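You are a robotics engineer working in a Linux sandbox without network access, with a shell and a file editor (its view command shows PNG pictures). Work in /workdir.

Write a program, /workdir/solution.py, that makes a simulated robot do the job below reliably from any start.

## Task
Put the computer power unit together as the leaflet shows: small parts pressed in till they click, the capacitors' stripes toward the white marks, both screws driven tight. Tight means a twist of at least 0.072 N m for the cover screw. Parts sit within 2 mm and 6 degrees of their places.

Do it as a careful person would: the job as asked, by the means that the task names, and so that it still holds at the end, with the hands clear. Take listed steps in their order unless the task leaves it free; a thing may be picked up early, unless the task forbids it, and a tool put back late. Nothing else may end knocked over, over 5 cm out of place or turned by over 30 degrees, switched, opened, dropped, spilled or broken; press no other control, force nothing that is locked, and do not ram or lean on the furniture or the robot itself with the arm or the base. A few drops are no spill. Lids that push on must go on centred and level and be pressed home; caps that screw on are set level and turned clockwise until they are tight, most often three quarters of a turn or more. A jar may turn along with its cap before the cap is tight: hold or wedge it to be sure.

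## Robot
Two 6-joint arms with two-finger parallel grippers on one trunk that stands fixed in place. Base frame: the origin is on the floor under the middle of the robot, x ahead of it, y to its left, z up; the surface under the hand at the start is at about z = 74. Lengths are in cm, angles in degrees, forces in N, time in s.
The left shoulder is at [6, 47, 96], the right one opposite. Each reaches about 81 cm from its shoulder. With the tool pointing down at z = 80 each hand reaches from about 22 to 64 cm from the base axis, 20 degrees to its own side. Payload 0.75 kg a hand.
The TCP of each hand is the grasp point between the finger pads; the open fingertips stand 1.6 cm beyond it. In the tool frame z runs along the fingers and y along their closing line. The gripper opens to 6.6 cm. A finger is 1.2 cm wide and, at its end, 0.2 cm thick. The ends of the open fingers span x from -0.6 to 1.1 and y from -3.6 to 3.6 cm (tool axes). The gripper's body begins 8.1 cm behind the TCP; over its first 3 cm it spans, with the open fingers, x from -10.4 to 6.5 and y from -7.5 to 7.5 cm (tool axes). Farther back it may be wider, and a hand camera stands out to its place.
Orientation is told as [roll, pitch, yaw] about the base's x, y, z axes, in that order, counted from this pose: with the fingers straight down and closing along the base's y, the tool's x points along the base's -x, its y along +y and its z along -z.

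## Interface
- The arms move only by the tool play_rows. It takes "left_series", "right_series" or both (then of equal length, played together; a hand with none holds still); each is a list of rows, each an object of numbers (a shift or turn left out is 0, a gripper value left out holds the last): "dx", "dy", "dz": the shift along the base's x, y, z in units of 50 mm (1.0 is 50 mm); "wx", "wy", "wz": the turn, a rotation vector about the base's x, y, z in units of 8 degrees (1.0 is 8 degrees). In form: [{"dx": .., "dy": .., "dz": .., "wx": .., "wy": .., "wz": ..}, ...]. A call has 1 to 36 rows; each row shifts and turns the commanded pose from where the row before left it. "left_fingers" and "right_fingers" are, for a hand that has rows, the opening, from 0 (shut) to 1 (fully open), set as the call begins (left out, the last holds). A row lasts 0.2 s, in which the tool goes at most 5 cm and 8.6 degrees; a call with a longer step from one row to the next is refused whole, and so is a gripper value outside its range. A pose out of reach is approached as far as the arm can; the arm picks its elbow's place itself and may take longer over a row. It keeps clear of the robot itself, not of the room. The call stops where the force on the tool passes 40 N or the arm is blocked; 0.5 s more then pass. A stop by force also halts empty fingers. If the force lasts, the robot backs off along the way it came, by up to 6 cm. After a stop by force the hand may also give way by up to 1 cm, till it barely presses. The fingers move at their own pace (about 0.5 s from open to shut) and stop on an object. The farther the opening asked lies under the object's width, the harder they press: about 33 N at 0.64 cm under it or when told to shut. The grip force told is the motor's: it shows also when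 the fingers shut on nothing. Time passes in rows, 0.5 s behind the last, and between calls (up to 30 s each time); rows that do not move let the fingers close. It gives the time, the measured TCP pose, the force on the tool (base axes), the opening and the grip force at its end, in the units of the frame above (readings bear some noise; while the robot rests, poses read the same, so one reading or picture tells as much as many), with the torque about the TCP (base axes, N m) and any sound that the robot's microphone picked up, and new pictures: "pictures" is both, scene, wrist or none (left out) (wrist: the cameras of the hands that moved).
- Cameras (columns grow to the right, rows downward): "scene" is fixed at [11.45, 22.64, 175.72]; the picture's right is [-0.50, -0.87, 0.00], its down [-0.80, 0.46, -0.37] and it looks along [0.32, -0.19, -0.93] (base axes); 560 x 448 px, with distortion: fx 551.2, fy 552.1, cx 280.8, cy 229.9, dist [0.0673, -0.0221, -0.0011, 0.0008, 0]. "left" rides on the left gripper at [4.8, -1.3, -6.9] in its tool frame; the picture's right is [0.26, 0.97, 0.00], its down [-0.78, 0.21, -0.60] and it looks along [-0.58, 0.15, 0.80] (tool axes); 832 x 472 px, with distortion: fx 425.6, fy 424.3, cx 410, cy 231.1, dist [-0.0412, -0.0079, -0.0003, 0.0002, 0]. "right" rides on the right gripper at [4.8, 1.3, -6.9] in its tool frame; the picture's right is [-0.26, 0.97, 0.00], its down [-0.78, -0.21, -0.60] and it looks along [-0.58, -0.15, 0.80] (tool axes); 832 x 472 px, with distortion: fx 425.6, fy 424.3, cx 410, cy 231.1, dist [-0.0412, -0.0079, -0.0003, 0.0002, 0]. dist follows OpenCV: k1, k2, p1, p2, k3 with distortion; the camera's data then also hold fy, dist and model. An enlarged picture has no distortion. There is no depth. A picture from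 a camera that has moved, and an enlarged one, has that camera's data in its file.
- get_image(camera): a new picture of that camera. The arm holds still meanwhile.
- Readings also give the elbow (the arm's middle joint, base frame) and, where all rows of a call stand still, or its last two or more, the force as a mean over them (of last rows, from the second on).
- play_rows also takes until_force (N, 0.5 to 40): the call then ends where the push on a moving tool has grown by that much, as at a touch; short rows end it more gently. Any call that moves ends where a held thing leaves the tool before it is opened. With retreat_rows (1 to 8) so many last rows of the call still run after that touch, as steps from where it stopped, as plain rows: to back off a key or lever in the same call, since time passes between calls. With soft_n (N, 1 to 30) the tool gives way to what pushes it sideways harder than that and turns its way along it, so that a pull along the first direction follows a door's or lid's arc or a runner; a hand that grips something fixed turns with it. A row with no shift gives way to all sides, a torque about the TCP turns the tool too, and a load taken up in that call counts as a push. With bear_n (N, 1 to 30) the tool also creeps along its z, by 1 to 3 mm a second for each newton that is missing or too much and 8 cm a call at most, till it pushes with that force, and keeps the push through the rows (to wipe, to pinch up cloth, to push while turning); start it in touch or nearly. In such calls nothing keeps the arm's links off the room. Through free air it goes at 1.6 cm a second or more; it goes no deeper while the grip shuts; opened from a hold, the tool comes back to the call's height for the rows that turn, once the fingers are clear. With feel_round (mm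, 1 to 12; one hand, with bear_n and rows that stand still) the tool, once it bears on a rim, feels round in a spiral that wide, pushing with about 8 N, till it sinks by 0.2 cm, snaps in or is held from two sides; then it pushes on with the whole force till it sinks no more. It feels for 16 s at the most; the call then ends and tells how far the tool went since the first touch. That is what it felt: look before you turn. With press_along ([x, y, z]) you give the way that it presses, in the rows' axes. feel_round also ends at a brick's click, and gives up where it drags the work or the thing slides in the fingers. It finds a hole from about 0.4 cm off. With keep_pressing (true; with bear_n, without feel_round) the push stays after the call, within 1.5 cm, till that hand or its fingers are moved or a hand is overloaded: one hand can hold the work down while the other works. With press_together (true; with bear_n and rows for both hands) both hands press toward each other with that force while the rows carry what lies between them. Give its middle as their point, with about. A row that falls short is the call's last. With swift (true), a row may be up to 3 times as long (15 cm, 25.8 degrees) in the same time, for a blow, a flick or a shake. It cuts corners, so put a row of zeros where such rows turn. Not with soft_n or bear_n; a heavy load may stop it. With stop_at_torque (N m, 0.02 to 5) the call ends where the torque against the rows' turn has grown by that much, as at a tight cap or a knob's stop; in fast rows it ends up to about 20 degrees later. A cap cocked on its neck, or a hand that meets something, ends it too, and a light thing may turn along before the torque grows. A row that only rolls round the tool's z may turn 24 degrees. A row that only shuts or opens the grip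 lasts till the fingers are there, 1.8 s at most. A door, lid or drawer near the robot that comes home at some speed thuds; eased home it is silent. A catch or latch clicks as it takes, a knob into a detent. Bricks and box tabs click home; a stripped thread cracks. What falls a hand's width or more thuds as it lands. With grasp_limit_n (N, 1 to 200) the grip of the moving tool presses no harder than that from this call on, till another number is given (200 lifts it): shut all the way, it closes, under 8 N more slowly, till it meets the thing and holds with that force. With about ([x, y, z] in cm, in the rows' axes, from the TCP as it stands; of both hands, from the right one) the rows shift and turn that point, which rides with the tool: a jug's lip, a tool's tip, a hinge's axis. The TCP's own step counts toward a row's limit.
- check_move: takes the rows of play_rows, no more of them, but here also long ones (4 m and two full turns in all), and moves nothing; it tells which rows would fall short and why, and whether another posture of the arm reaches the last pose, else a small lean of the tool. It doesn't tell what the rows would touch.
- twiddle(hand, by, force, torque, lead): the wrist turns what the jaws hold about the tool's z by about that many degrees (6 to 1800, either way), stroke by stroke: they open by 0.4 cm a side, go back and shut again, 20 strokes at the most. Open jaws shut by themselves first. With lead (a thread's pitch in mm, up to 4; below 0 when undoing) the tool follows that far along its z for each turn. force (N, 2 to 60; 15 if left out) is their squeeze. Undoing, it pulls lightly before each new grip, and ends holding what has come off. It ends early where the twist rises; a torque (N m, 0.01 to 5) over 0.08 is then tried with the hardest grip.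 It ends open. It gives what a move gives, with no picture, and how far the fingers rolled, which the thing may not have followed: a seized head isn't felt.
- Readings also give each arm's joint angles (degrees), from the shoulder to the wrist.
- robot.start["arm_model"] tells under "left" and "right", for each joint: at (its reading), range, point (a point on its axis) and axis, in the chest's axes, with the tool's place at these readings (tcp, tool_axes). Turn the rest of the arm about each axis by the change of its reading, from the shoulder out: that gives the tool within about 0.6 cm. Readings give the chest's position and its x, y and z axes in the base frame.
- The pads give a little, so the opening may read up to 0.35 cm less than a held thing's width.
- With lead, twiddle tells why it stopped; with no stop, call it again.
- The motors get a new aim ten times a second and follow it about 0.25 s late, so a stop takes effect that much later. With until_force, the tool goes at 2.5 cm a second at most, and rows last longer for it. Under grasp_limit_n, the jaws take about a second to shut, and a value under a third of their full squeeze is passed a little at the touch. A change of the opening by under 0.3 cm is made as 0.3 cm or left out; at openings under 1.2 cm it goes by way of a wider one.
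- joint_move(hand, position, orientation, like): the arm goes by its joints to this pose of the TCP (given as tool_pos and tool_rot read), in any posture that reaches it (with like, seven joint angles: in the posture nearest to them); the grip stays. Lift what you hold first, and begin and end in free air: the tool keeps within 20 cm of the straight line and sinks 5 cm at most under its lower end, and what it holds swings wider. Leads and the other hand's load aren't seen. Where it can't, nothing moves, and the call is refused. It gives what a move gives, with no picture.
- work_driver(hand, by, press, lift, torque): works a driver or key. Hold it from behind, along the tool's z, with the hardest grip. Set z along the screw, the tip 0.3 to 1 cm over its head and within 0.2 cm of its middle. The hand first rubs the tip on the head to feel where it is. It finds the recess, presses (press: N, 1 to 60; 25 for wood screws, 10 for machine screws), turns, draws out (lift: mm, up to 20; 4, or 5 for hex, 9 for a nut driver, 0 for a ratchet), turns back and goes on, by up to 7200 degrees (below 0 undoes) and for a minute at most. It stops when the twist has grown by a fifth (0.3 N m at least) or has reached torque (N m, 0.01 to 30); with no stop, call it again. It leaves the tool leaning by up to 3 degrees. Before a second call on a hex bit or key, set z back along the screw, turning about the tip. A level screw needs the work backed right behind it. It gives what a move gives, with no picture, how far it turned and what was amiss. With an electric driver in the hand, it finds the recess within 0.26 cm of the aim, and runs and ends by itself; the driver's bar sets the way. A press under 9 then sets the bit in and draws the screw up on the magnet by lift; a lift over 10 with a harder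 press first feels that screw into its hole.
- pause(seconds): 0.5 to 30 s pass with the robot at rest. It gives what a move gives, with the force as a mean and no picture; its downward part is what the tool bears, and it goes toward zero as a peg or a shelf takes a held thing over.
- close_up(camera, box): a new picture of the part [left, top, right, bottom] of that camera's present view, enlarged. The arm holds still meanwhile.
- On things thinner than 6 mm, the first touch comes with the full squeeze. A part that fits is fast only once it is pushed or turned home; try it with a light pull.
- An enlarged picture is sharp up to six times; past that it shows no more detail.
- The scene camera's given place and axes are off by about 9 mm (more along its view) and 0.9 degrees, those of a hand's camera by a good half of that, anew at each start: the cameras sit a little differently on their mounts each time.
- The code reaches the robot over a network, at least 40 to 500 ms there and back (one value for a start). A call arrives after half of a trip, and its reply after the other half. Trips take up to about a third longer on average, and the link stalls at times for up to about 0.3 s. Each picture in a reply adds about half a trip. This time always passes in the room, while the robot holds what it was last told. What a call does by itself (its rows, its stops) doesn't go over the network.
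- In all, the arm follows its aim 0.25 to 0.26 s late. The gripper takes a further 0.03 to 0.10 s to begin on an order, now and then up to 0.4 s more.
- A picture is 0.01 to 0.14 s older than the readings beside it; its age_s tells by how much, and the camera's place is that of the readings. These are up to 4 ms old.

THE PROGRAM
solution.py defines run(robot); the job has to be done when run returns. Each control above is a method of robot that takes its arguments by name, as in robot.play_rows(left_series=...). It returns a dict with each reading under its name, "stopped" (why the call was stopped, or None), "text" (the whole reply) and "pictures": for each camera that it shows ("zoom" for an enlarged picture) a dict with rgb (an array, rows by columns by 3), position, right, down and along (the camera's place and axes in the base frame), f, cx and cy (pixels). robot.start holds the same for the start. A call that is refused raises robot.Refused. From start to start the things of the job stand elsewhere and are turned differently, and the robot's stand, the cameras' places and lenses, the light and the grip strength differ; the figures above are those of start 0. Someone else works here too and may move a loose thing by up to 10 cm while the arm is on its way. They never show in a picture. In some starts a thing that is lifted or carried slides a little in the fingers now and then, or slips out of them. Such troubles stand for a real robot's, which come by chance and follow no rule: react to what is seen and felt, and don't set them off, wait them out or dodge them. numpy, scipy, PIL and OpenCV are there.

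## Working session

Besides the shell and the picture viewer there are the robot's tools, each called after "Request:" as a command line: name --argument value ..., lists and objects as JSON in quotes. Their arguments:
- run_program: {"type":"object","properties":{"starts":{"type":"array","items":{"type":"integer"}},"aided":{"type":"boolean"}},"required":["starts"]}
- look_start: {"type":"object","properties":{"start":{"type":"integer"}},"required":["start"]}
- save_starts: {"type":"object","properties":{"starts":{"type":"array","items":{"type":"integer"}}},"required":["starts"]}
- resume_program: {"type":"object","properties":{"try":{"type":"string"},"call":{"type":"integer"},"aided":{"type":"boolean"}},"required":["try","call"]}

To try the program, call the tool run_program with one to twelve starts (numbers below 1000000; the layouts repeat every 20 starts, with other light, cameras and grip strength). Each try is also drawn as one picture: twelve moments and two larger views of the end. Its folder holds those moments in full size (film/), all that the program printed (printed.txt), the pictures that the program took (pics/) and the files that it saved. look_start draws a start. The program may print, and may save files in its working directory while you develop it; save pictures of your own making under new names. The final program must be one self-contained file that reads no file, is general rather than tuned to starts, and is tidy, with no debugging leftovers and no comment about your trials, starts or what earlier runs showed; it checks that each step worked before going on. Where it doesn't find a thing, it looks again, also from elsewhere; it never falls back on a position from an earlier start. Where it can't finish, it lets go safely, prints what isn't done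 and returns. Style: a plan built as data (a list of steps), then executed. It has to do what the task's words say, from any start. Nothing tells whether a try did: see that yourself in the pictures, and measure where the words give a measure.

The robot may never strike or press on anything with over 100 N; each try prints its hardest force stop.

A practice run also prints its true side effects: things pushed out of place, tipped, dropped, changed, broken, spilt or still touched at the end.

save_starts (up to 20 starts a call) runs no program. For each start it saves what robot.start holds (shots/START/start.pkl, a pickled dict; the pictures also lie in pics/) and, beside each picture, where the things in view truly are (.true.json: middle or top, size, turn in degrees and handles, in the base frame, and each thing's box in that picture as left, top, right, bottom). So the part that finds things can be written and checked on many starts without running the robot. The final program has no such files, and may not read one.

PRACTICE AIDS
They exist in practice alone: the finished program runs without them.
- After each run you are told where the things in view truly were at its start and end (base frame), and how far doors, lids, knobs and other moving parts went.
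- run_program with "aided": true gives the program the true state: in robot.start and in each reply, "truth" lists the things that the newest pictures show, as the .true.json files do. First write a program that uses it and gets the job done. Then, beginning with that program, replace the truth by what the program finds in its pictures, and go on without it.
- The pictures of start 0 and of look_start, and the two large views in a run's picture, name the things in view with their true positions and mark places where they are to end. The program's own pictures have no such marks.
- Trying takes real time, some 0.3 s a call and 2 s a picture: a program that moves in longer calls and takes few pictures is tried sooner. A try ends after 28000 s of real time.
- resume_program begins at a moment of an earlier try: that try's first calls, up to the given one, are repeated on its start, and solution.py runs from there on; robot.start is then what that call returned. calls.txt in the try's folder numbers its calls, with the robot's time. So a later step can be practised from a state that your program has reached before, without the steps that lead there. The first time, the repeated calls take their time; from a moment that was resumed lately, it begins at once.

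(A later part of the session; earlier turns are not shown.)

```bash
cd /workdir && cp -r src src_045 2>/dev/null; wc -l src/*.py && cat src/h_search.py
```

```text
   131 src/a_geom.py
   109 src/b_mesh.py
   178 src/c_models.py
   366 src/d_vision.py
   190 src/e_arm.py
   156 src/f_terrain.py
   199 src/g_scene.py
   276 src/h_search.py
   177 src/i_grasp.py
   278 src/j_moving.py
   343 src/k_handling.py
   270 src/l_screws.py
    71 src/m_plan.py
  2744 total
# ---------------------------------------------------------------- finding loose parts


def lying(kind, rotation):
    """The pose in which a part rests on the bench, turned like this, with its middle over the origin."""
    points, middle = MESHES[kind].points @ rotation.T, rotation @ MESHES[kind].middle
    return pose((-middle[0], -middle[1], -points[:, 2].min()), rotation)


UPRIGHT = np.eye(3)
END_FOR_END = pose((0, 0, 4.0), turn(180 * X))
LETTERING = (-13.0, 0.8, 8.5)
# The paint that gives each loose part away, and the ways in which it can rest.
LOOSE = {
    'cover': ('slate', [lying('cover', UPRIGHT)]),
    'fan': ('black', [lying('fan', UPRIGHT)]),
    'capacitor': ('blue', [lying('capacitor', turn(-90 * Y)), lying('capacitor', UPRIGHT)]),
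    'choke': ('copper', [lying('choke', turn(94 * X)), lying('choke', UPRIGHT)]),
    'screw': ('zinc', [lying('screw', turn(80 * X))]),
    'board': ('ochre', [lying('board', UPRIGHT)]),
    'fuse': ('ivory', [lying('fuse', UPRIGHT)]),
    'card': ('green', [lying('card', turn(-90 * Y))]),
}
TONE_WIDTHS = {'brown': (0.4, 0.1, 0.04), 'copper': (0.45, 0.35, 0.16), 'blue': (0.45, 0.25, 0.09),
               'orange': (0.6, 0.3, 0.12), 'ochre': (0.6, 0.35, 0.15), 'black': (0.5, 0.11, 0.04), 'slate': (0.55, 0.11, 0.04)}
Sighting = namedtuple('Sighting', 'match area support edges belief')


def is_big(kind):
    return MESHES[kind].radius > 4


def has_paint(indices, *paints):
    return np.isin(indices, [list(PAINTS).index(paint) for paint in paints])


def widened(mask, size):
    return cv2.dilate(mask.astype(np.uint8), np.ones((size, size), np.uint8)) > 0


class Evidence:
    """How much better than the bare bench or table each paint explains the pixels of a view."""

    def __init__(self, drawing, poses):
        self.drawing, self.view, self.poses, self.maps = drawing, drawing.view, poses, {}
        ground = self.view.on_level(poses, np.indices(drawing.paint.shape)[::-1].transpose(1, 2, 0), 0.0)
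        beyond = np.maximum(np.abs(ground[..., 0]) - 15, np.abs(ground[..., 1]) - 38)
        bench, brown = has_paint(drawing.paint, 'brown', 'line'), tones(PAINTS['brown'][:3])
        table = has_paint(drawing.paint, 'table') & (beyond < 18) & (ground[..., 0] > -15)
        self.bare = ~widened(~(bench | table), 5) & ~widened(drawing.hidden, 15)
        reddish = np.abs(self.view.tones[..., 1] - 0.43) < 0.24
        self.tones = self.view.tones + brown - self.usual(self.view.tones, bench & reddish, brown + 0.2 * X)
        grey = self.usual(self.tones, table & (beyond < 5) & (self.tones[..., 0] > brown[0]), tones((175, 175, 170)))
        self.ground = np.where(bench, self.likelihood('brown'), self.likeness(grey, (0.25, 0.1, 0.04)))
        printed = (np.abs(ground[..., 0] - LETTERING[0]) < LETTERING[1]) & (np.abs(ground[..., 1]) < LETTERING[2])
        self.weights = np.float32(self.bare * np.where(printed, 0.4, 1.0))

    def among_things(self):
        """Let the things that are known count as ground too, where they look as drawn but for shading and shadows."""
        drawing, free = self.drawing, self.bare
        self.bare, drawn = ~widened(drawing.hidden, 15), tones(drawing.image())
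        for paint in np.unique(drawing.paint):
            drawn[drawing.paint == paint] += self.usual(self.tones - drawn, drawing.paint == paint, 0.0)
        per_cm = self.view.f / np.percentile(drawing.depth[self.bare], 20)
        shading = np.uint8(np.clip(128 + 100 * (self.tones - drawn), 0, 255))
        drawn += (cv2.medianBlur(shading, 1 + 2 * min(int(1.2 * per_cm), 100)) - np.float32(128)) / 100
        drawn[..., 0] = np.clip(self.tones[..., 0], drawn[..., 0] - 0.25, drawn[..., 0])
        plain = self.likeness(drawn, (0.1, 0.06, 0.04))
        for operation, size in ((cv2.MORPH_OPEN, 0.12), (cv2.MORPH_CLOSE, 0.25)):
            plain = cv2.morphologyEx(plain, operation, cv2.getStructuringElement(cv2.MORPH_ELLIPSE, (1 + 2 * int(size / 2 * per_cm),) * 2))
        self.ground = np.where(free, self.ground, plain + 1.5 * (plain > -1))
        self.weights, self.maps = np.where(free, self.weights, np.float32(0.8 * self.bare)), {}
        return self

    def usual(self, image, region, default):
        values = image[region & self.bare][::7]
        return np.median(values, 0) if len(values) > 70 else default

    def likeness(self, tone, widths):
        misses = (self.tones - tone) / np.float32(widths)
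        return np.log(np.exp(-0.5 * np.einsum('ijk,ijk->ij', misses, misses)) + 0.03)

    def likelihood(self, paint):
        return self.likeness(tones(PAINTS[paint][:3]), TONE_WIDTHS.get(paint, (0.7, 0.13, 0.05)))

    def of(self, paint):
        """From -1, where a pixel is surely bare, to 1, where it surely has this paint."""
        if paint not in self.maps:
            self.maps[paint] = np.float32(np.clip((self.likelihood(paint) - self.ground) / 2.5, -1, 1) * self.weights)
        return self.maps[paint]

    def hot_spots(self, kind, rest, count):
        """Places on the bench where much of a part's main paint shows, in patches rather than in thin lines."""
        mesh = MESHES[kind]
        height = carry(rest, mesh.middle)[2] * (1.2 if is_big(kind) else 1.0)
        ground = corners(np.arange(-16, 16, 0.1), np.arange(-40, 41, 0.1), [height]).reshape(320, -1, 3)
        pixels = self.view.project(self.poses, ground)
        seen = np.maximum(look_up(self.of(LOOSE[kind][0]), pixels), -0.2) * self.view.holds(pixels)
        patches = cv2.morphologyEx(seen, cv2.MORPH_OPEN, cv2.getStructuringElement(cv2.MORPH_ELLIPSE, (5, 5)))
        heat = cv2.GaussianBlur(0.3 * seen + 0.7 * patches, (0, 0), 3.4 * mesh.radius)
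        spots = []
        for _ in range(count):
            _, peak, _, (column, row) = cv2.minMaxLoc(heat)
            if peak > 0.08:
                spots.append(ground[row, column] * (1, 1, 0))
            cv2.circle(heat, (column, row), int(12 * mesh.radius), -1, -1)
        return spots

    def cover(self, kind, places):
        """For each of a stack of poses: how much of a part's outline has its paints, in square cm."""
        mesh = MESHES[kind]
        points, face, area = surface_points(mesh, 260)
        local = inverse(self.view.camera(self.poses)) @ places
        turned = np.swapaxes(local[:, :3, :3], 1, 2)
        points = points @ turned + local[:, None, :3, 3]
        facing = -np.einsum('ijk,ijk->ij', mesh.normals[face] @ turned, points) / np.linalg.norm(points, axis=2)
        pixels = self.view.pixels(points)
        facing *= self.view.holds(pixels) & (points[..., 2] < look_up(np.float32(self.drawing.depth), pixels) + 0.3)
        total = np.zeros(len(places))
        for paint in np.unique(mesh.paint[face]):
            mine = mesh.paint[face] == paint
            seen = look_up(self.of(list(PAINTS)[paint]), pixels[:, mine])
            total += area * (seen * np.maximum(facing[:, mine], 0)).sum(1)
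        return total

    def best_place(self, kind, rest, spot, yaws):
        """The pose near a spot in which a part best fills what shows there."""
        reach, yaws = 0.6 * MESHES[kind].radius, np.asarray(yaws, float)
        for sweep in (12.0, 4.0, 0.0):
            shifts = spot + corners(*[np.linspace(-reach, reach, 7)] * 2, [0])
            places = np.repeat([pose(rotation=turn(yaw * Z)) @ rest for yaw in yaws], len(shifts), 0)
            places[:, :3, 3] += np.tile(shifts, (len(yaws), 1))
            scores = self.cover(kind, places)
            best = int(np.argmax(scores))
            spot, reach = shifts[best % len(shifts)], reach / 3
            yaws = yaws[best // len(shifts)] + np.linspace(-sweep, sweep, 7)
        return places[best]

    def best_landing(self, kind, places, terrain):
        """The pose in which a part best fills what shows, of many that are strewn about these on the terrain."""
        mesh, random = MESHES[kind], np.random.default_rng(0)
        points, spread = surface_points(mesh, 80)[0], np.array([2.5, 2.5, 0.5, 25, 25, 25])
        for shrink in ((1, 1, 1, 0.6, 0.6, 0.6), (0.2, 0.2, 0.5, 0.6, 0.6, 0.6), 0.12, 0.06):
            before = np.repeat(places, 2400 // len(places), 0)
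            steps, strewn = random.normal(size=(len(before), 6)) * spread * shrink, before.copy()
            strewn[:, :3, :3] = Rotation.from_rotvec(steps[:, 3:], degrees=True).as_matrix() @ before[:, :3, :3]
            strewn[:, :3, 3] += steps[:, :3] + (before - strewn)[:, :3, :3] @ mesh.middle
            outlines = points @ np.swapaxes(strewn[:, :3, :3], 1, 2) + strewn[:, None, :3, 3]
            room = (outlines[..., 2] - terrain.heights[terrain.cells(outlines)]).min(1)
            strewn[:, 2, 3] += np.clip(room, -0.5, 0) - room
            places = strewn[np.argsort(-self.cover(kind, strewn))[:30]]
        return places[0]


def agreement(fit, evidence, name):
    """How well a part's paints show inside its outline and stop there (up to 1), and its area in square cm."""
    def mean(values, region):
        return values[region].sum() / max(evidence.weights[region].sum(), 1)

    drawing = next(drawing for drawing in fit.drawings if drawing.view is evidence.view)
    mine = drawing.owner == [body.frame for body in drawing.bodies].index(name)
    if not mine.any():
        return 0.0, 0.0
    shown = sum(evidence.of(list(PAINTS)[paint]) * (drawing.paint == paint) for paint in np.unique(drawing.paint[mine]))
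    inside, outside = (cv2.distanceTransform(np.uint8(mask), cv2.DIST_L2, 3) * drawing.depth[mine].mean() / drawing.view.f
                       for mask in (mine, ~mine))
    spill = mean(evidence.of(LOOSE[kind_of(name)][0]), (outside > 0.15) & (outside < 0.6))
    area = np.square(drawing.depth[mine & evidence.bare] / drawing.view.f).sum()
    return mean(shown, inside > 0.07) - max(spill + 0.45, 0), float(area)


def resting_doubt(kind):
    return (1, 1, 0.04, 0.3, 0.3, 8) if is_big(kind) else (0.3, 0.3, 0.06, 4, 4, 10)


def evidence_in(scene, view, without=()):
    poses = scene.poses()
    return Evidence(Drawing(view, scene.bodies(without), poses), poses)


def sighting_near(evidence, others, name, place, doubt, searching):
    """Fit a part to the picture, beginning at a pose that may be off by some doubt."""
    belief = Belief(name, 'world', place, spread_of(*doubt))
    fit = Fit([evidence.view], others + [Body(MESHES[kind_of(name)], name)], {**evidence.poses, name: place}, [belief])
    if searching:
        fit.search(name, belief.spread, (8, 4), 600).refine(8)
    fit.refine(5, 3)
    return Sighting(*agreement(fit, evidence, name), *fit.support(name), fit.belief(name))


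def sighting_on_bench(scene, evidence, name, rest, spot):
    """The best way in which a part may rest on the bench near a spot."""
    kind, others = kind_of(name), [body._replace(blind=body.frame != 'world') for body in scene.bodies([name])]
    places = [evidence.best_place(kind, rest, spot, yaws) for yaws in np.arange(0, 180 if kind == 'cover' else 360, 15).reshape(2, -1)]
    return max((sighting_near(evidence, others, name, place, resting_doubt(kind), is_big(kind)) for place in places), key=merit)


def merit(sighting):
    return sighting.match * sighting.area * sighting.support


def plausible(sighting, kind, strict):
    """Whether a sighting is worth a closer look or, if strict, can be believed. Print on the bench is much like a screw."""
    middle = carry(sighting.belief.mean, MESHES[kind].middle)
    area, match, support, edges = (0.45, 0.75 if kind == 'screw' else 0.58, 0.66, 24) if strict else (0.2, 0.4, 0.5, 6)
    return (sighting.area > area * MESHES[kind].radius**2 * (0.5 if is_big(kind) else 1.0) and sighting.match > match
            and sighting.support > support and sighting.edges > edges and abs(middle[0]) < 17 and abs(middle[1]) < 42)


def spot_part(scene, arm, view, name):
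    """Look for a missing part in a view, and confirm it enlarged; tells whether it was found."""
    kind, evidence = kind_of(name), evidence_in(scene, view)
    rests = LOOSE[kind][1]
    hunches = [sighting_on_bench(scene, evidence, name, rest, spot) for rest in rests
               for spot in evidence.hot_spots(kind, rest, 2 if is_big(kind) else 4)]
    tried = []
    for hunch in sorted(hunches, key=merit, reverse=True):
        spot = carry(hunch.belief.mean, MESHES[kind].middle) * (1, 1, 0)
        if not plausible(hunch, kind, False) or any(norm(spot - other) < 1.5 for other in tried):
            continue
        tried.append(spot)
        close = evidence_in(scene, scene.view(arm, scene.outline_of(name, 2.0, hunch.belief.mean)))
        best = max((sighting_on_bench(scene, close, name, rest, spot) for rest in rests), key=merit)
        if plausible(best, kind, True):
            scene.beliefs[name] = best.belief._replace(spread=best.belief.spread + spread_of(0.15, 0.15, 0.02, 0.5, 0.5, 1))
            return True
    return False


def spot_fallen(scene, views, terrain, name):
    """Look in views from different sides for a part that has fallen, maybe onto other things; tells whether it was found."""
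    kind, others, found = kind_of(name), scene.bodies(), []
    spot = carry(scene.last_seen[name], MESHES[kind].middle) * (1, 1, 0)
    for view in views:
        evidence = evidence_in(scene, view).among_things()
        starts = [(place, (0.6, 0.6, 0.3, 4, 4, 6)) for place in (scene.taken_from[name], scene.last_seen[name])]
        for rest, yaws in itertools.product(LOOSE[kind][1] * (not is_big(kind)), np.arange(0, 360, 15).reshape(3, -1)):
            places = np.array([pose(spot, turn(yaw * Z)) @ rest for yaw in yaws])
            starts.append((evidence.best_landing(kind, places, terrain), (0.3, 0.3, 0.4, 12, 12, 12)))
        for place, doubt in starts:
            hunch = sighting_near(evidence, others, name, place, doubt, True)
            if hunch.match > 0.1 and hunch.support > 0.5:
                belief = hunch.belief._replace(spread=spread_of(*doubt))
                fit = Fit(views, others + [Body(MESHES[kind], name)], {**evidence.poses, name: belief.mean}, [belief])
                share, count = fit.search(name, hunch.belief.spread, (6,), 600).refine(8, 5, 3).support(name)
                found.append((share * count / (count + 5), fit.belief(name)))
    share, belief = max(found, key=lambda entry: entry[0], default=(0, None))
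    if share > 0.55:
        scene.beliefs[name] = belief._replace(spread=belief.spread + spread_of(0.08, 0.08, 0.08, 1, 1, 1))
    return share > 0.55


def facing_shown(scene, view, name):
    """The pose of a fan or capacitor, turned round where its marks say so; None if no marked face is in sight."""
    place = scene.pose_of(name)
    eye = carry(inverse(place), view.camera(scene.poses())[:3, 3]) - MESHES[kind_of(name)].middle
    circle = np.array([turn(angle * Z) @ -X for angle in range(0, 360, 4)])

    def shades(points):
        pixels = view.project(scene.poses(), carry(place, points))
        return look_up(view.tones, pixels) if view.holds(pixels, 3).all() else None

    if kind_of(name) == 'fan':
        hub = shades(0.8 * circle @ turn(90 * X) + (0, math.copysign(1.3, eye[1]), 4.05))
        if hub is None or abs(unit(eye)[1]) < 0.35:
            return None
        return place if (np.median(hub[:, 1]) > 0.6) == (eye[1] > 0) else place @ pose(rotation=turn(180 * Z))
    if eye[2] < 0:
        place, eye = place @ END_FOR_END, eye * (1, -1, -1)
    rim, disc = shades(0.92 * circle + 4 * Z), shades(0.45 * circle + 4 * Z)
    if rim is None or unit(eye - 2 * Z)[2] < 0.35:
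        return None
    pale = sum(np.roll(rim[:, 0] + 0.5 * rim[:, 1], k) for k in range(-5, 6)) / 11
    if pale.max() - np.median(pale) + np.median(disc[:, 1]) - np.median(rim[:, 1]) < 0.65:
        return place @ END_FOR_END
    return place @ pose(rotation=turn(4 * np.argmax(pale) * Z))
```

```bash
cd /workdir && cat src/i_grasp.py
```

```text
# ---------------------------------------------------------------- choosing grasps

# The fingers close on point along one of the axes, or turned from it by one of the skews about the way up.
# Their tips go one of the depths past it, with the pads off centre by one of the slides, and they lean
# about the closing line by up to lean. They need a span between them, and end up a width apart.
# A bulky part blocks the camera's view unless the hand leans so that the camera looks down past it.
Grip = namedtuple('Grip', 'point axes width depths lean slides up skews bulky', defaults=((0.0,), Z, (0,), False))
Grasp = namedtuple('Grasp', 'tool point axis width span cost')
Move = namedtuple('Move', 'arm grasp target final')

BESIDE_STRIPE = [turn(angle * Z) @ Y for angle in (0, -15, 15, -30, 30, -45, 45)]
GRIPS = {
    'board': [Grip((-0.09, -0.64, 2.9), [X], 2.92, (0.7,), 45)],
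    'fuse': [Grip((0, 0, 0), [turn(angle * Y) @ X for angle in (0, -10, 10, -20, 20)], 0.62, (0.45, 0.2), 30)],
    'choke': [Grip((0, 0, 1.95), [X], 2.66, (0.5, 0.25, 0.1), 45), Grip((0, 0, 2.75), [Y], 1.1, (1.05, 0.75, 0.5), 30)],
    'card': [Grip((0, 0, 3.7), [X], 0.52, (0.7, 0.14), 45)],
    'capacitor': [Grip((0, 0, 3.0), BESIDE_STRIPE, 2.14, (0.6, 0.35), 45)],
    'fan': [Grip((0, 0, 7.5), [Y], 2.52, (0.5, 0.25), 45)],
    'cover': [Grip((0, 0, 8.7), [X], 4.25, (0.65, 0.45), 37.5, bulky=True)],
    'screw': [Grip((0, 0, 1.33), [X], 0.9, (0.3, 0.2), 0, (0.0, -0.3, 0.3))],
}
PAD_MIDDLE, FINGER_END, LEAST_PLAY = 0.3, 1.6, 0.35
FINGERTIP = np.array([PAD_MIDDLE, 0, FINGER_END])
STEEPEST_LEAN, RESTAGING, CRAMPED = 60, 2.5, 5.0
COVER_SEAT = (0, 0, 0.73)


def is_upright(place):
    return place[2, 2] > 0.9


def grips_on(kind, place, rough):
    """The grips on a part. One that lies can also be taken across and along, or roughly across."""
    grips, mesh, up = GRIPS[kind], MESHES[kind], place[2, :3]
    if is_upright(place):
        return grips
    across, along = unit(np.cross(up, Z)), unit(Z - up * up[2])
    top = grips[0]._replace(axes=[across], width=np.ptp(mesh.points @ across), lean=STEEPEST_LEAN, up=up)
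    if not rough:
        return [*grips, top, top._replace(point=mesh.middle, axes=[along], width=np.ptp(mesh.points @ along))]
    points = [top.point] + [(0, 0, 2.0), (0, 0, 0.9)] * (kind == 'capacitor')
    rolled = [turn(angle * along) @ across for angle in range(-21, 22, 7)]
    return [top._replace(point=point, axes=rolled, depths=(0.35, 0.2, 0.05), skews=range(-40, 41, 8)) for point in points]


def grasps_of(kind, place, rough=False):
    """Poses of the tool in a part's own axes."""
    grasps = []
    for grip in grips_on(kind, place, rough):
        leans = np.arange(-grip.lean, grip.lean + 1, 7.5)
        for axis, lean, sign, skew in itertools.product(grip.axes, leans, (1, -1), grip.skews):
            side, along = sign * axis, turn(lean * axis) @ unit(axis * (axis @ grip.up) - grip.up)
            rotation = turn(skew * grip.up) @ np.c_[np.cross(side, along), side, along]
            span = grip.width + MESHES[kind].radius * abs(skew) / 72
            for (rank, depth), slide in itertools.product(enumerate(grip.depths), grip.slides):
                tool = pose(grip.point - rotation @ (FINGERTIP + (slide, 0, -depth)), rotation)
                cost = 0.3 * rank + abs(slide) + (skew / 20)**2 + 16 * grip.bulky * max(-rotation[2, 0], 0)
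                grasps.append(Grasp(tool, np.array(grip.point), side, grip.width, span, cost))
    return grasps


def grasp_costs(arm, terrain, places, grasps, lift):
    """How awkward each grasp is for a part at each of these places; infinite where it cannot be."""
    tools = places[:, None] @ np.array([grasp.tool for grasp in grasps])
    leans = np.degrees(np.arccos(np.clip(-tools[..., 2, 2], -1, 1)))
    cost = (leans / 45)**4 + (leans / 60)**2 + (tools[..., 2, 1] / 0.4)**2
    cost[(leans > STEEPEST_LEAN + 5) | (np.abs(tools[..., 2, 1]) > 0.4)] = np.inf
    for tool in arm.failed_poses:
        cost[(np.abs(tools - tool)[..., :3].max((-1, -2)) < 0.1) & (np.abs(tools - tool)[..., 3].max(-1) < 1.5)] += 3
    spans = np.array([grasp.span for grasp in grasps]) + np.zeros(cost.shape)
    for span in np.unique(spans):
        rows, columns = np.nonzero(np.isfinite(cost) & (spans == span))
        for first in range(0, len(rows), 2000):
            mine = rows[first:first + 2000], columns[first:first + 2000]
            cost[mine] += stance_costs(arm, terrain, tools[mine], min(span + 2 * LEAST_PLAY, FULL_OPENING), lift)
    return cost


def stance_costs(arm, terrain, tools, opening, lift):
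    """How awkward and how cramped each of a stack of tool poses is, to be held and to be lifted from."""
    joints = arm.joints_for(tools)
    cost = 0.5 * (strain(joints) + strain(arm.joints_for(tools + lift * np.outer(np.r_[Z, 0], (0, 0, 0, 1)))))
    outline = hand_outline(opening)
    fine = np.flatnonzero(np.isfinite(cost))
    cost[fine[terrain.forearm_clearance(arm, joints[fine]) < 0]] = np.inf
    cramped = np.flatnonzero(np.isfinite(cost))
    for extra, penalty in ((2, 0.3), (1, 1.0), (0, 4.0), (-1, np.inf)):
        raised = outline - np.outer(outline[:, 3] == 0, (0, 0, 0.8 * (MARGINS[max(extra, 0)] - MARGINS[0]), 0))
        cramped = cramped[terrain.clearance(tools[cramped], raised, extra) < 0]
        cost[cramped] += penalty
    return cost


def staging_places(kind, terrain, place):
    """Poses in which a part can be set down on free stretches of the bench: as it rests now, or stood up."""
    rests = [lying(kind, place[:3, :3])] * (not is_upright(place)) + [rest for rest in LOOSE[kind][1] if is_upright(rest)]
    free = cv2.distanceTransform(np.uint8(np.abs(terrain.heights) < 0.05), cv2.DIST_L2, 3) * terrain.CELL
    free, places = np.minimum(cv2.blur(free, (5, 5)), 4.5), []
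    points = surface_points(MESHES[kind], 60)[0]
    while True:
        _, room, _, (column, row) = cv2.minMaxLoc(free)
        if room < 1.8:
            return np.array(places).reshape(-1, 4, 4)
        cv2.circle(free, (column, row), 55, 0, -1)
        spot = (*(terrain.CORNER + terrain.CELL * np.array([row, column])), 0)
        for place in [pose(spot, turn(yaw * Z)) @ rest for rest in rests for yaw in range(0, 360, 20)]:
            if terrain.grown[(2, *terrain.cells(carry(place, points)))].max() < 0.8 * MARGINS[2] + 0.05:
                places.append(place)


def costs_for_both(scene, places, grasps, lift=3.0, **changes):
    """The costs of grasps for the left arm and, in further columns, for the right one."""
    return np.hstack([grasp_costs(arm, scene.terrain(arm, **changes), places, grasps, lift) for arm in scene.arms.values()])


def roomy_opening(grasp):
    """How far the fingers open for a grasp where nothing is in their way."""
    return min(1.3 * grasp.span + 1.3, FULL_OPENING)


def cheapest_move(scene, here, grasps, targets, ways, finals):
    """The cheapest of some ways, by target and grasp, that keeps the arm off the robot's body; None if there is none."""
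    for _ in range(150):
        row, column = np.unravel_index(np.argmin(ways), ways.shape)
        arm, grasp = list(scene.arms.values())[column // len(grasps)], grasps[column % len(grasps)]
        if np.isinf(ways[row, column]):
            break
        if abs(arm.opening - roomy_opening(grasp)) > 0.3:
            arm.set_opening(roomy_opening(grasp))
        if not arm.may_reach(arm.joints_for(here @ grasp.tool)):
            ways[:, column] = np.inf
        elif not arm.may_reach(arm.joints_for(targets[row] @ grasp.tool)):
            ways[row, column] = np.inf
        else:
            return Move(arm, grasp, targets[row], row < finals)
    return None


def plan_move(scene, name, goals, lift):
    """The first move on the cheapest way of a part to one of its goals, set down in between where need be."""
    def onward(place):
        return 0 if is_upright(place) or kind in ('screw', 'card') else np.inf

    kind, here = kind_of(name), scene.pose_of(name)
    grasps = grasps_of(kind, here)
    taking = np.tile([grasp.cost for grasp in grasps], len(SIDES))
    start = costs_for_both(scene, here[None], grasps)[0] + taking
    ends = costs_for_both(scene, goals, grasps, lift, without=[name], added=[(MESHES[kind], goals[0])])
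    targets, ways = goals, start + ends + onward(here)
    if start.min() > CRAMPED and not is_upright(here):
        return None
    if ways.min() > start.min() + ends.min() + RESTAGING:
        places = staging_places(kind, scene.terrain(scene.arms['left'], [name]), here)
        stops = costs_for_both(scene, places, grasps, without=[name])
        stops += 0.01 * np.linalg.norm(places[:, :3, 3] - here[:3, 3], axis=1)[:, None]
        again = stops + taking + RESTAGING
        rest = direct = (again + ends.min(0)).min(1) + [onward(place) for place in places]
        for _ in range(2):
            rest = np.minimum(direct, (again + (stops + rest[:, None]).min(0, initial=np.inf)).min(1))
        targets, ways = np.vstack([goals, places]), np.vstack([ways, start + stops + rest[:, None]])
    return cheapest_move(scene, here, grasps, targets, ways, len(goals))


def plan_fetch(scene, name):
    """The easiest way just to take a part up, if there is one."""
    here = scene.pose_of(name)
    grasps = grasps_of(kind_of(name), here) + grasps_of(kind_of(name), here, True)
    ways = costs_for_both(scene, here[None], grasps) + np.tile([grasp.cost for grasp in grasps], len(SIDES))
    return cheapest_move(scene, here, grasps, [here], ways, 0)


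def handiness(scene, name, places):
    """For each place, the cost of the easiest square grasp on a part there once the unit is shut."""
    shut = [(MESHES['cover'], scene.pose_of('case') @ pose(COVER_SEAT))]
    gone = [name, 'board', 'fan', 'cover']
    return np.array([costs_for_both(scene, place[None], grasps_of(kind_of(name), place), without=gone, added=shut).min()
                     for place in places])
```

```bash
cd /workdir && cat src/j_moving.py
```

```text
# ---------------------------------------------------------------- moving

PARKED = pose((28, 48, 110), tool_rotation(0))


def for_side(tool, side):
    """A pose of the left hand in the base frame, mirrored where it is for the right one."""
    mirror = np.diag([1, SIDES[side], 1, 1])
    return mirror @ tool @ mirror


def swing_high(arm, tool):
    """Go to a pose in the base frame that lies high over the table, before anything is known."""
    raised = arm.kinematics.backward(shifted(arm.reading, max(0.0, 106 - arm.reading[2, 3]) * Z))
    raised = raised if np.isfinite(raised).all() else arm.joints - (0, 10, 0, 0, 0, 0)
    if not arm.follow([*arch(arm.joints, raised, 0), *arch(raised, arm.kinematics.backward(for_side(tool, arm.side)), 3)]):
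        raise Trouble(f'the {arm.side} arm cannot move freely')


def carry_to(scene, arm, goal, opening=None):
    """Take a hand, and what it holds, to a pose by a way that is clear."""
    outline, hold = hand_outline(arm.opening), scene.hold
    if opening is not None:
        outline = np.vstack([outline, hand_outline(opening)[:2 * len(FINGER)]])
    if hold and hold.arm is arm:
        mesh = MESHES[kind_of(hold.name)]
        points = carry(hold.in_hand(), surface_points(mesh, int(45 * mesh.radius))[0])
        outline = np.vstack([outline, np.c_[points, np.ones(len(points))]])
    path = way_to(arm, goal, scene.terrain(arm), outline)
    if path is None:
        raise Trouble(f'the {arm.side} hand finds no clear way')
    fingers = {} if opening is None else {arm.side + '_fingers': min(opening / FULL_OPENING, 1.0)}
    stretching = np.flatnonzero(np.diff([joints[2] < 50 for joints in path], prepend=arm.joints[2] < 50))
    for leg in np.split(path, stretching[:1]):
        if len(leg) and not arm.follow(list(leg), **fingers):
            raise Trouble(f'the {arm.side} hand was stopped on its way')


def park(scene, arm):
    if norm(gap(arm.reading, for_side(PARKED, arm.side))[:3]) > 8:
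        carry_to(scene, arm, arm.ends()[0] @ for_side(PARKED, arm.side))


def travel(scene, arm, goal, opening=None):
    """Take a hand to a pose once the other hand has left the bench."""
    for other in scene.arms.values():
        if other is not arm:
            park(scene, other)
    carry_to(scene, arm, goal, opening)


def tip_error(arm, goal, point):
    """The step that is left to the goal, for a point given in the tool's axes."""
    return gap(arm.tool() @ pose(point), goal @ pose(point))


def glide(arm, goal, pace=0.5):
    """Move the hand straight to a pose nearby; tells whether nothing stopped it."""
    return arm.follow(straight(arm, arm.tool(), goal, pace))


def inch(arm, step, point, shoulder, rows=1, **options):
    """Make a small step with the wrist, which is finest, and with the shoulder if told; the other joints stay stuck."""
    used, weights = [1, 3, 4, 5][not shoulder:], np.array([1, 1, 1 if shoulder else 0.1, 0.02, 0.02, 0.05])
    effect, change = lever(arm.tool()[:3, :3] @ point) @ arm.jacobian(), np.zeros(6)
    change[used] = np.linalg.lstsq(effect[:, used] * weights[:, None], step * weights, rcond=None)[0]
    return arm.follow([arm.joints + change * (k + 1) / rows for k in range(rows)], fine=True, **options)


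def lower(arm, goal, point, rows=4):
    """Let a point of the hand down to a goal that it may touch something on the way to."""
    return inch(arm, tip_error(arm, goal, point), point, True, rows, touching=True)


def trim(arm, goal, point, tolerance, height=0.25):
    """Bring a point of the hand to its goal, within a tolerance sideways and another in height."""
    for _ in range(10):
        error = tip_error(arm, goal, point)
        if norm(error[:2]) > 0.6 or abs(error[2]) > 1.5 or norm(error[3:]) > 2.0:
            free = glide(arm, goal)
        elif norm(error[:2]) > tolerance or abs(error[2]) > height:
            free = inch(arm, 0.85 * error, point, abs(error[2]) > height, 1 + int(abs(error[2]) / 0.3))
        else:
            break
        if not free:
            glide(arm, shifted(arm.tool(), 1.0 * Z))
            raise Trouble(f'the {arm.side} hand was stopped short of its goal')


def bearing(arm, point, force, joints=None):
    """The lead of the joints that makes a point of the hand push down with a force."""
    effect = lever(arm.tool(joints)[:3, :3] @ point) @ arm.jacobian(joints)
    return -np.degrees(effect[2]) * force / 100 / STIFFNESS


def touch_down(arm, goal, point):
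    """Let a point of the hand down in short steps till it bears on something; tells whether it got as low as a goal first.

    A step that stalls is followed by a plain push, since more steps would drag the point sideways.
    """
    left, force = -tip_error(arm, goal, point)[2], 0.0
    while left > 0.05 and force <= 5.0:
        if force:
            arm.follow([arm.joints], True, bearing(arm, point, force)[None], fine=True)
        else:
            inch(arm, np.r_[-np.clip(left, 0.15, 0.25) * Z, 0, 0, 0], point, True, touching=True)
        before, left = left, -tip_error(arm, goal, point)[2]
        force = 0.0 if before - left > 0.09 else force + 2.5
    return left < 0.15


def press(arm, point, most):
    """Push down with a point of the hand, harder and harder, till a snap is heard. The wrist is kept from yielding.

    The robot stops a push at 40 N, so the hardest ones are short.
    """
    start, lead, stiffening = arm.joints, arm.lead - arm.push, np.zeros(6)
    for force in (5, 10, 15, 20, 25, 30, 42, 54):
        if force > most or arm.clicked:
            break
        resting = start + lead
        pushing = resting + bearing(arm, point, force) + stiffening
        arm.play([pushing] * 3 if force <= 30 else [resting] * 3 + [pushing] * 2 + [resting])
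        stiffening += (start - arm.joints) * (0, 0, 0, 1, 1, 0) * (force <= 30)
    arm.play([arm.joints + lead] * 2)
    arm.push = np.zeros(6)


# ---------------------------------------------------------------- looking round

OVERVIEWS = [pose((25, 20, 113), tool_rotation(-15, -10)), pose((30, 16, 112), tool_rotation(-5, -5))]
SURVEY_SPOTS = {'left': [(7, 30), (-8, 28), (10, 8), (-9, 6)], 'right': [(-9, -6), (10, -8), (9, -30), (-7, -22)]}
PARTS = ['board', 'cover', 'fan', 'capacitor 1', 'capacitor 2', 'choke', 'card', 'fuse', 'screw 1', 'screw 2']
VIEW_ROTATIONS = np.array([tool_rotation(yaw, lean, roll) for yaw in range(-180, 180, 20)
                           for lean in (-36, -24, -12, 0, 12, 24, 36) for roll in (-15, 0, 15)])
NUDGED = spread_of(0.06, 0.06, 0.03, 0.7, 0.7, 1.5)


def poses_with(point, target):
    """Tool poses of many rotations that bring a point of the hand to a target."""
    tools = np.tile(np.eye(4), (len(VIEW_ROTATIONS), 1, 1))
    tools[:, :3, :3], tools[:, :3, 3] = VIEW_ROTATIONS, target - VIEW_ROTATIONS @ point
    return tools


def viewpoints(scene, arm, target, distance, slants):
    """For each slant, the handiest poses from which a hand's camera sees a point from about that way."""
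    terrain, ray = scene.terrain(arm), unit(FINGERTIP - arm.mount[:3, 3])
    tools = poses_with(arm.mount[:3, 3] + distance * ray, target)
    joints = arm.joints_for(tools)
    cost = strain(joints) + 0.004 * np.abs(joints - arm.joints).sum(1)
    fine = np.flatnonzero(np.isfinite(cost))
    fine = fine[(terrain.clearance(tools[fine], hand_outline(FULL_OPENING), 3) > 0)
                & (terrain.forearm_clearance(arm, joints[fine]) > 0)]
    tools = tools[fine]
    cost = cost[fine] + 12 * ~scene.terrain(arm, ['driver']).in_sight((tools @ arm.mount)[:, :3, 3], target)
    choices = []
    for slant in slants:
        total = cost + (np.degrees(np.arccos(np.clip(-tools[:, :3, :3] @ ray @ unit(slant), -1, 1))) / 18)**2
        choices += [(total[k], arm, tools[k]) for k in np.argsort(total)[:4]]
    return choices


def go_and_see(scene, arms, target, distance, slants=(Z,)):
    """Bring the handiest of these hands to where it sees a point; returns that arm, or None."""
    choices = [choice for arm in arms for choice in viewpoints(scene, arm, np.asarray(target, float), distance, slants)]
    for _, arm, tool in sorted(choices, key=lambda choice: choice[0]):
        if arm.may_reach(arm.joints_for(tool)):
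            travel(scene, arm, tool, FULL_OPENING)
            return arm
    return None


def take_stock(scene, arm, fit):
    """Forget the loose parts that a wide view shows to be gone, and look in it for those that are missing."""
    if not scene.registered(fit):
        return
    for name in PARTS:
        share, count = fit.support(name)
        if count > 25 and share < 0.3 and scene.beliefs[name].parent == 'world':
            scene.forget(name)
    given_up = set()
    for name in PARTS:
        if name not in scene.beliefs and kind_of(name) not in given_up and not spot_part(scene, arm, fit.views[0], name):
            given_up.add(kind_of(name))


def look_down(scene, arms, spot, distance=27, slant=Z):
    arm = go_and_see(scene, arms, spot, distance, [slant])
    if arm:
        take_stock(scene, arm, scene.look(arm))
    return arm


def get_bearings(scene):
    """Calibrate each hand's camera high over the bench, find the bench with it, and look the bench over."""
    swing_high(scene.arms['right'], PARKED)
    for arm in scene.arms.values():
        for tool in OVERVIEWS:
            swing_high(arm, tool)
            try:
                fit = scene.register(arm, scene.calibrate_camera(arm))
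                break
            except Trouble:
                if tool is OVERVIEWS[-1]:
                    raise
        take_stock(scene, arm, fit)
        for spot in SURVEY_SPOTS[arm.side]:
            look_down(scene, [arm], (*spot, 0))
        park(scene, arm)


def top_of(scene, name):
    """The middle of a part's top, where it is or was last seen."""
    place, mesh = scene.pose_of(name) if name in scene.beliefs else scene.last_seen[name], MESHES[kind_of(name)]
    return np.r_[carry(place, mesh.middle)[:2], carry(place, mesh.points)[:, 2].max() - 0.3]


def look_where_lost(scene, name):
    """Look from two sides at the spot under which a part was last seen."""
    terrain, spot, views = scene.terrain(scene.arms['left']), top_of(scene, name), []
    spot[2] = min(terrain.heights[terrain.cells(spot)] + 1.0, spot[2])
    reach, side = max(4.5, 1.2 * MESHES[kind_of(name)].radius), Z
    for _ in range(2):
        arm = go_and_see(scene, scene.arms.values(), spot, 13 + 1.5 * reach, [side] if side is Z else [side + 0.7 * way for way in (X, -X, Y, -Y)])
        if arm:
            fit = scene.look(arm, spot + corners(*[(-reach, reach)] * 2, [0]))
            views.append(fit.views[-1].pinned(fit.poses))
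            side = unit(views[-1].mount[:3, 3] - spot)
    spot_fallen(scene, views, terrain, name)


def find(scene, name):
    """Make sure from above that a part is where it was; if it or a tall part has gone, search the bench."""
    def lost():
        return sorted({name, *TALL_PARTS} - set(scene.beliefs))

    for missing in lost():
        if missing in scene.taken_from:
            look_where_lost(scene, missing)
    near = top_of(scene, name) if name in scene.beliefs or name in scene.last_seen else np.zeros(3)
    near[2] = near[2] * (name in scene.beliefs)
    arm = look_down(scene, scene.arms.values(), near)
    if arm and name in scene.beliefs and norm(top_of(scene, name) - near) < 1 and not is_big(kind_of(name)):
        with contextlib.suppress(Trouble):
            see_resting(scene, arm, name, False)
    spots = sorted(corners((-10, 1, 12), range(-32, 33, 13), [0]), key=lambda spot: norm(spot - near))
    for slant, spot in itertools.product((Z, Z + 0.5 * Y), spots):
        if not lost():
            return
        look_down(scene, scene.arms.values(), spot, 25, slant)
    if lost():
        raise Trouble(f'the {lost()[0]} is not to be found')


def see_resting(scene, arm, name, wide=True):
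    """Look at a part that lies free, and make sure that it is still there."""
    scene.loosen(name, NUDGED)
    fit = scene.look(arm, scene.outline_of(name, 2.0), wide, name)
    if fit.support(name)[0] < 0.5:
        scene.lose_track(name)
        raise Trouble(f'the {name} is not where it was')
    return fit


def examine(scene, name):
    """Look at the marked face of a fan or capacitor, to tell which way round it is."""
    face = scene.pose_of(name)[:3, 1 if name == 'fan' else 2]
    slants = [Z] if abs(face[2]) > 0.7 else [Z + face, Z - face]
    for distance in (15, 19, 23):
        arm = go_and_see(scene, scene.arms.values(), top_of(scene, name), distance + MESHES[kind_of(name)].radius, slants)
        views = see_resting(scene, arm, name).views if arm else None
        place = facing_shown(scene, views[-1], name) if arm else None
        if place is not None:
            scene.put(name, scene.beliefs[name].parent, place, (0.08, 0.08, 0.08, 2, 2, 2))
            scene.adopt(arm, scene.fit(arm, views).refine(5, 4))
            return
    raise Trouble(f'no picture shows which way round the {name} is')
```

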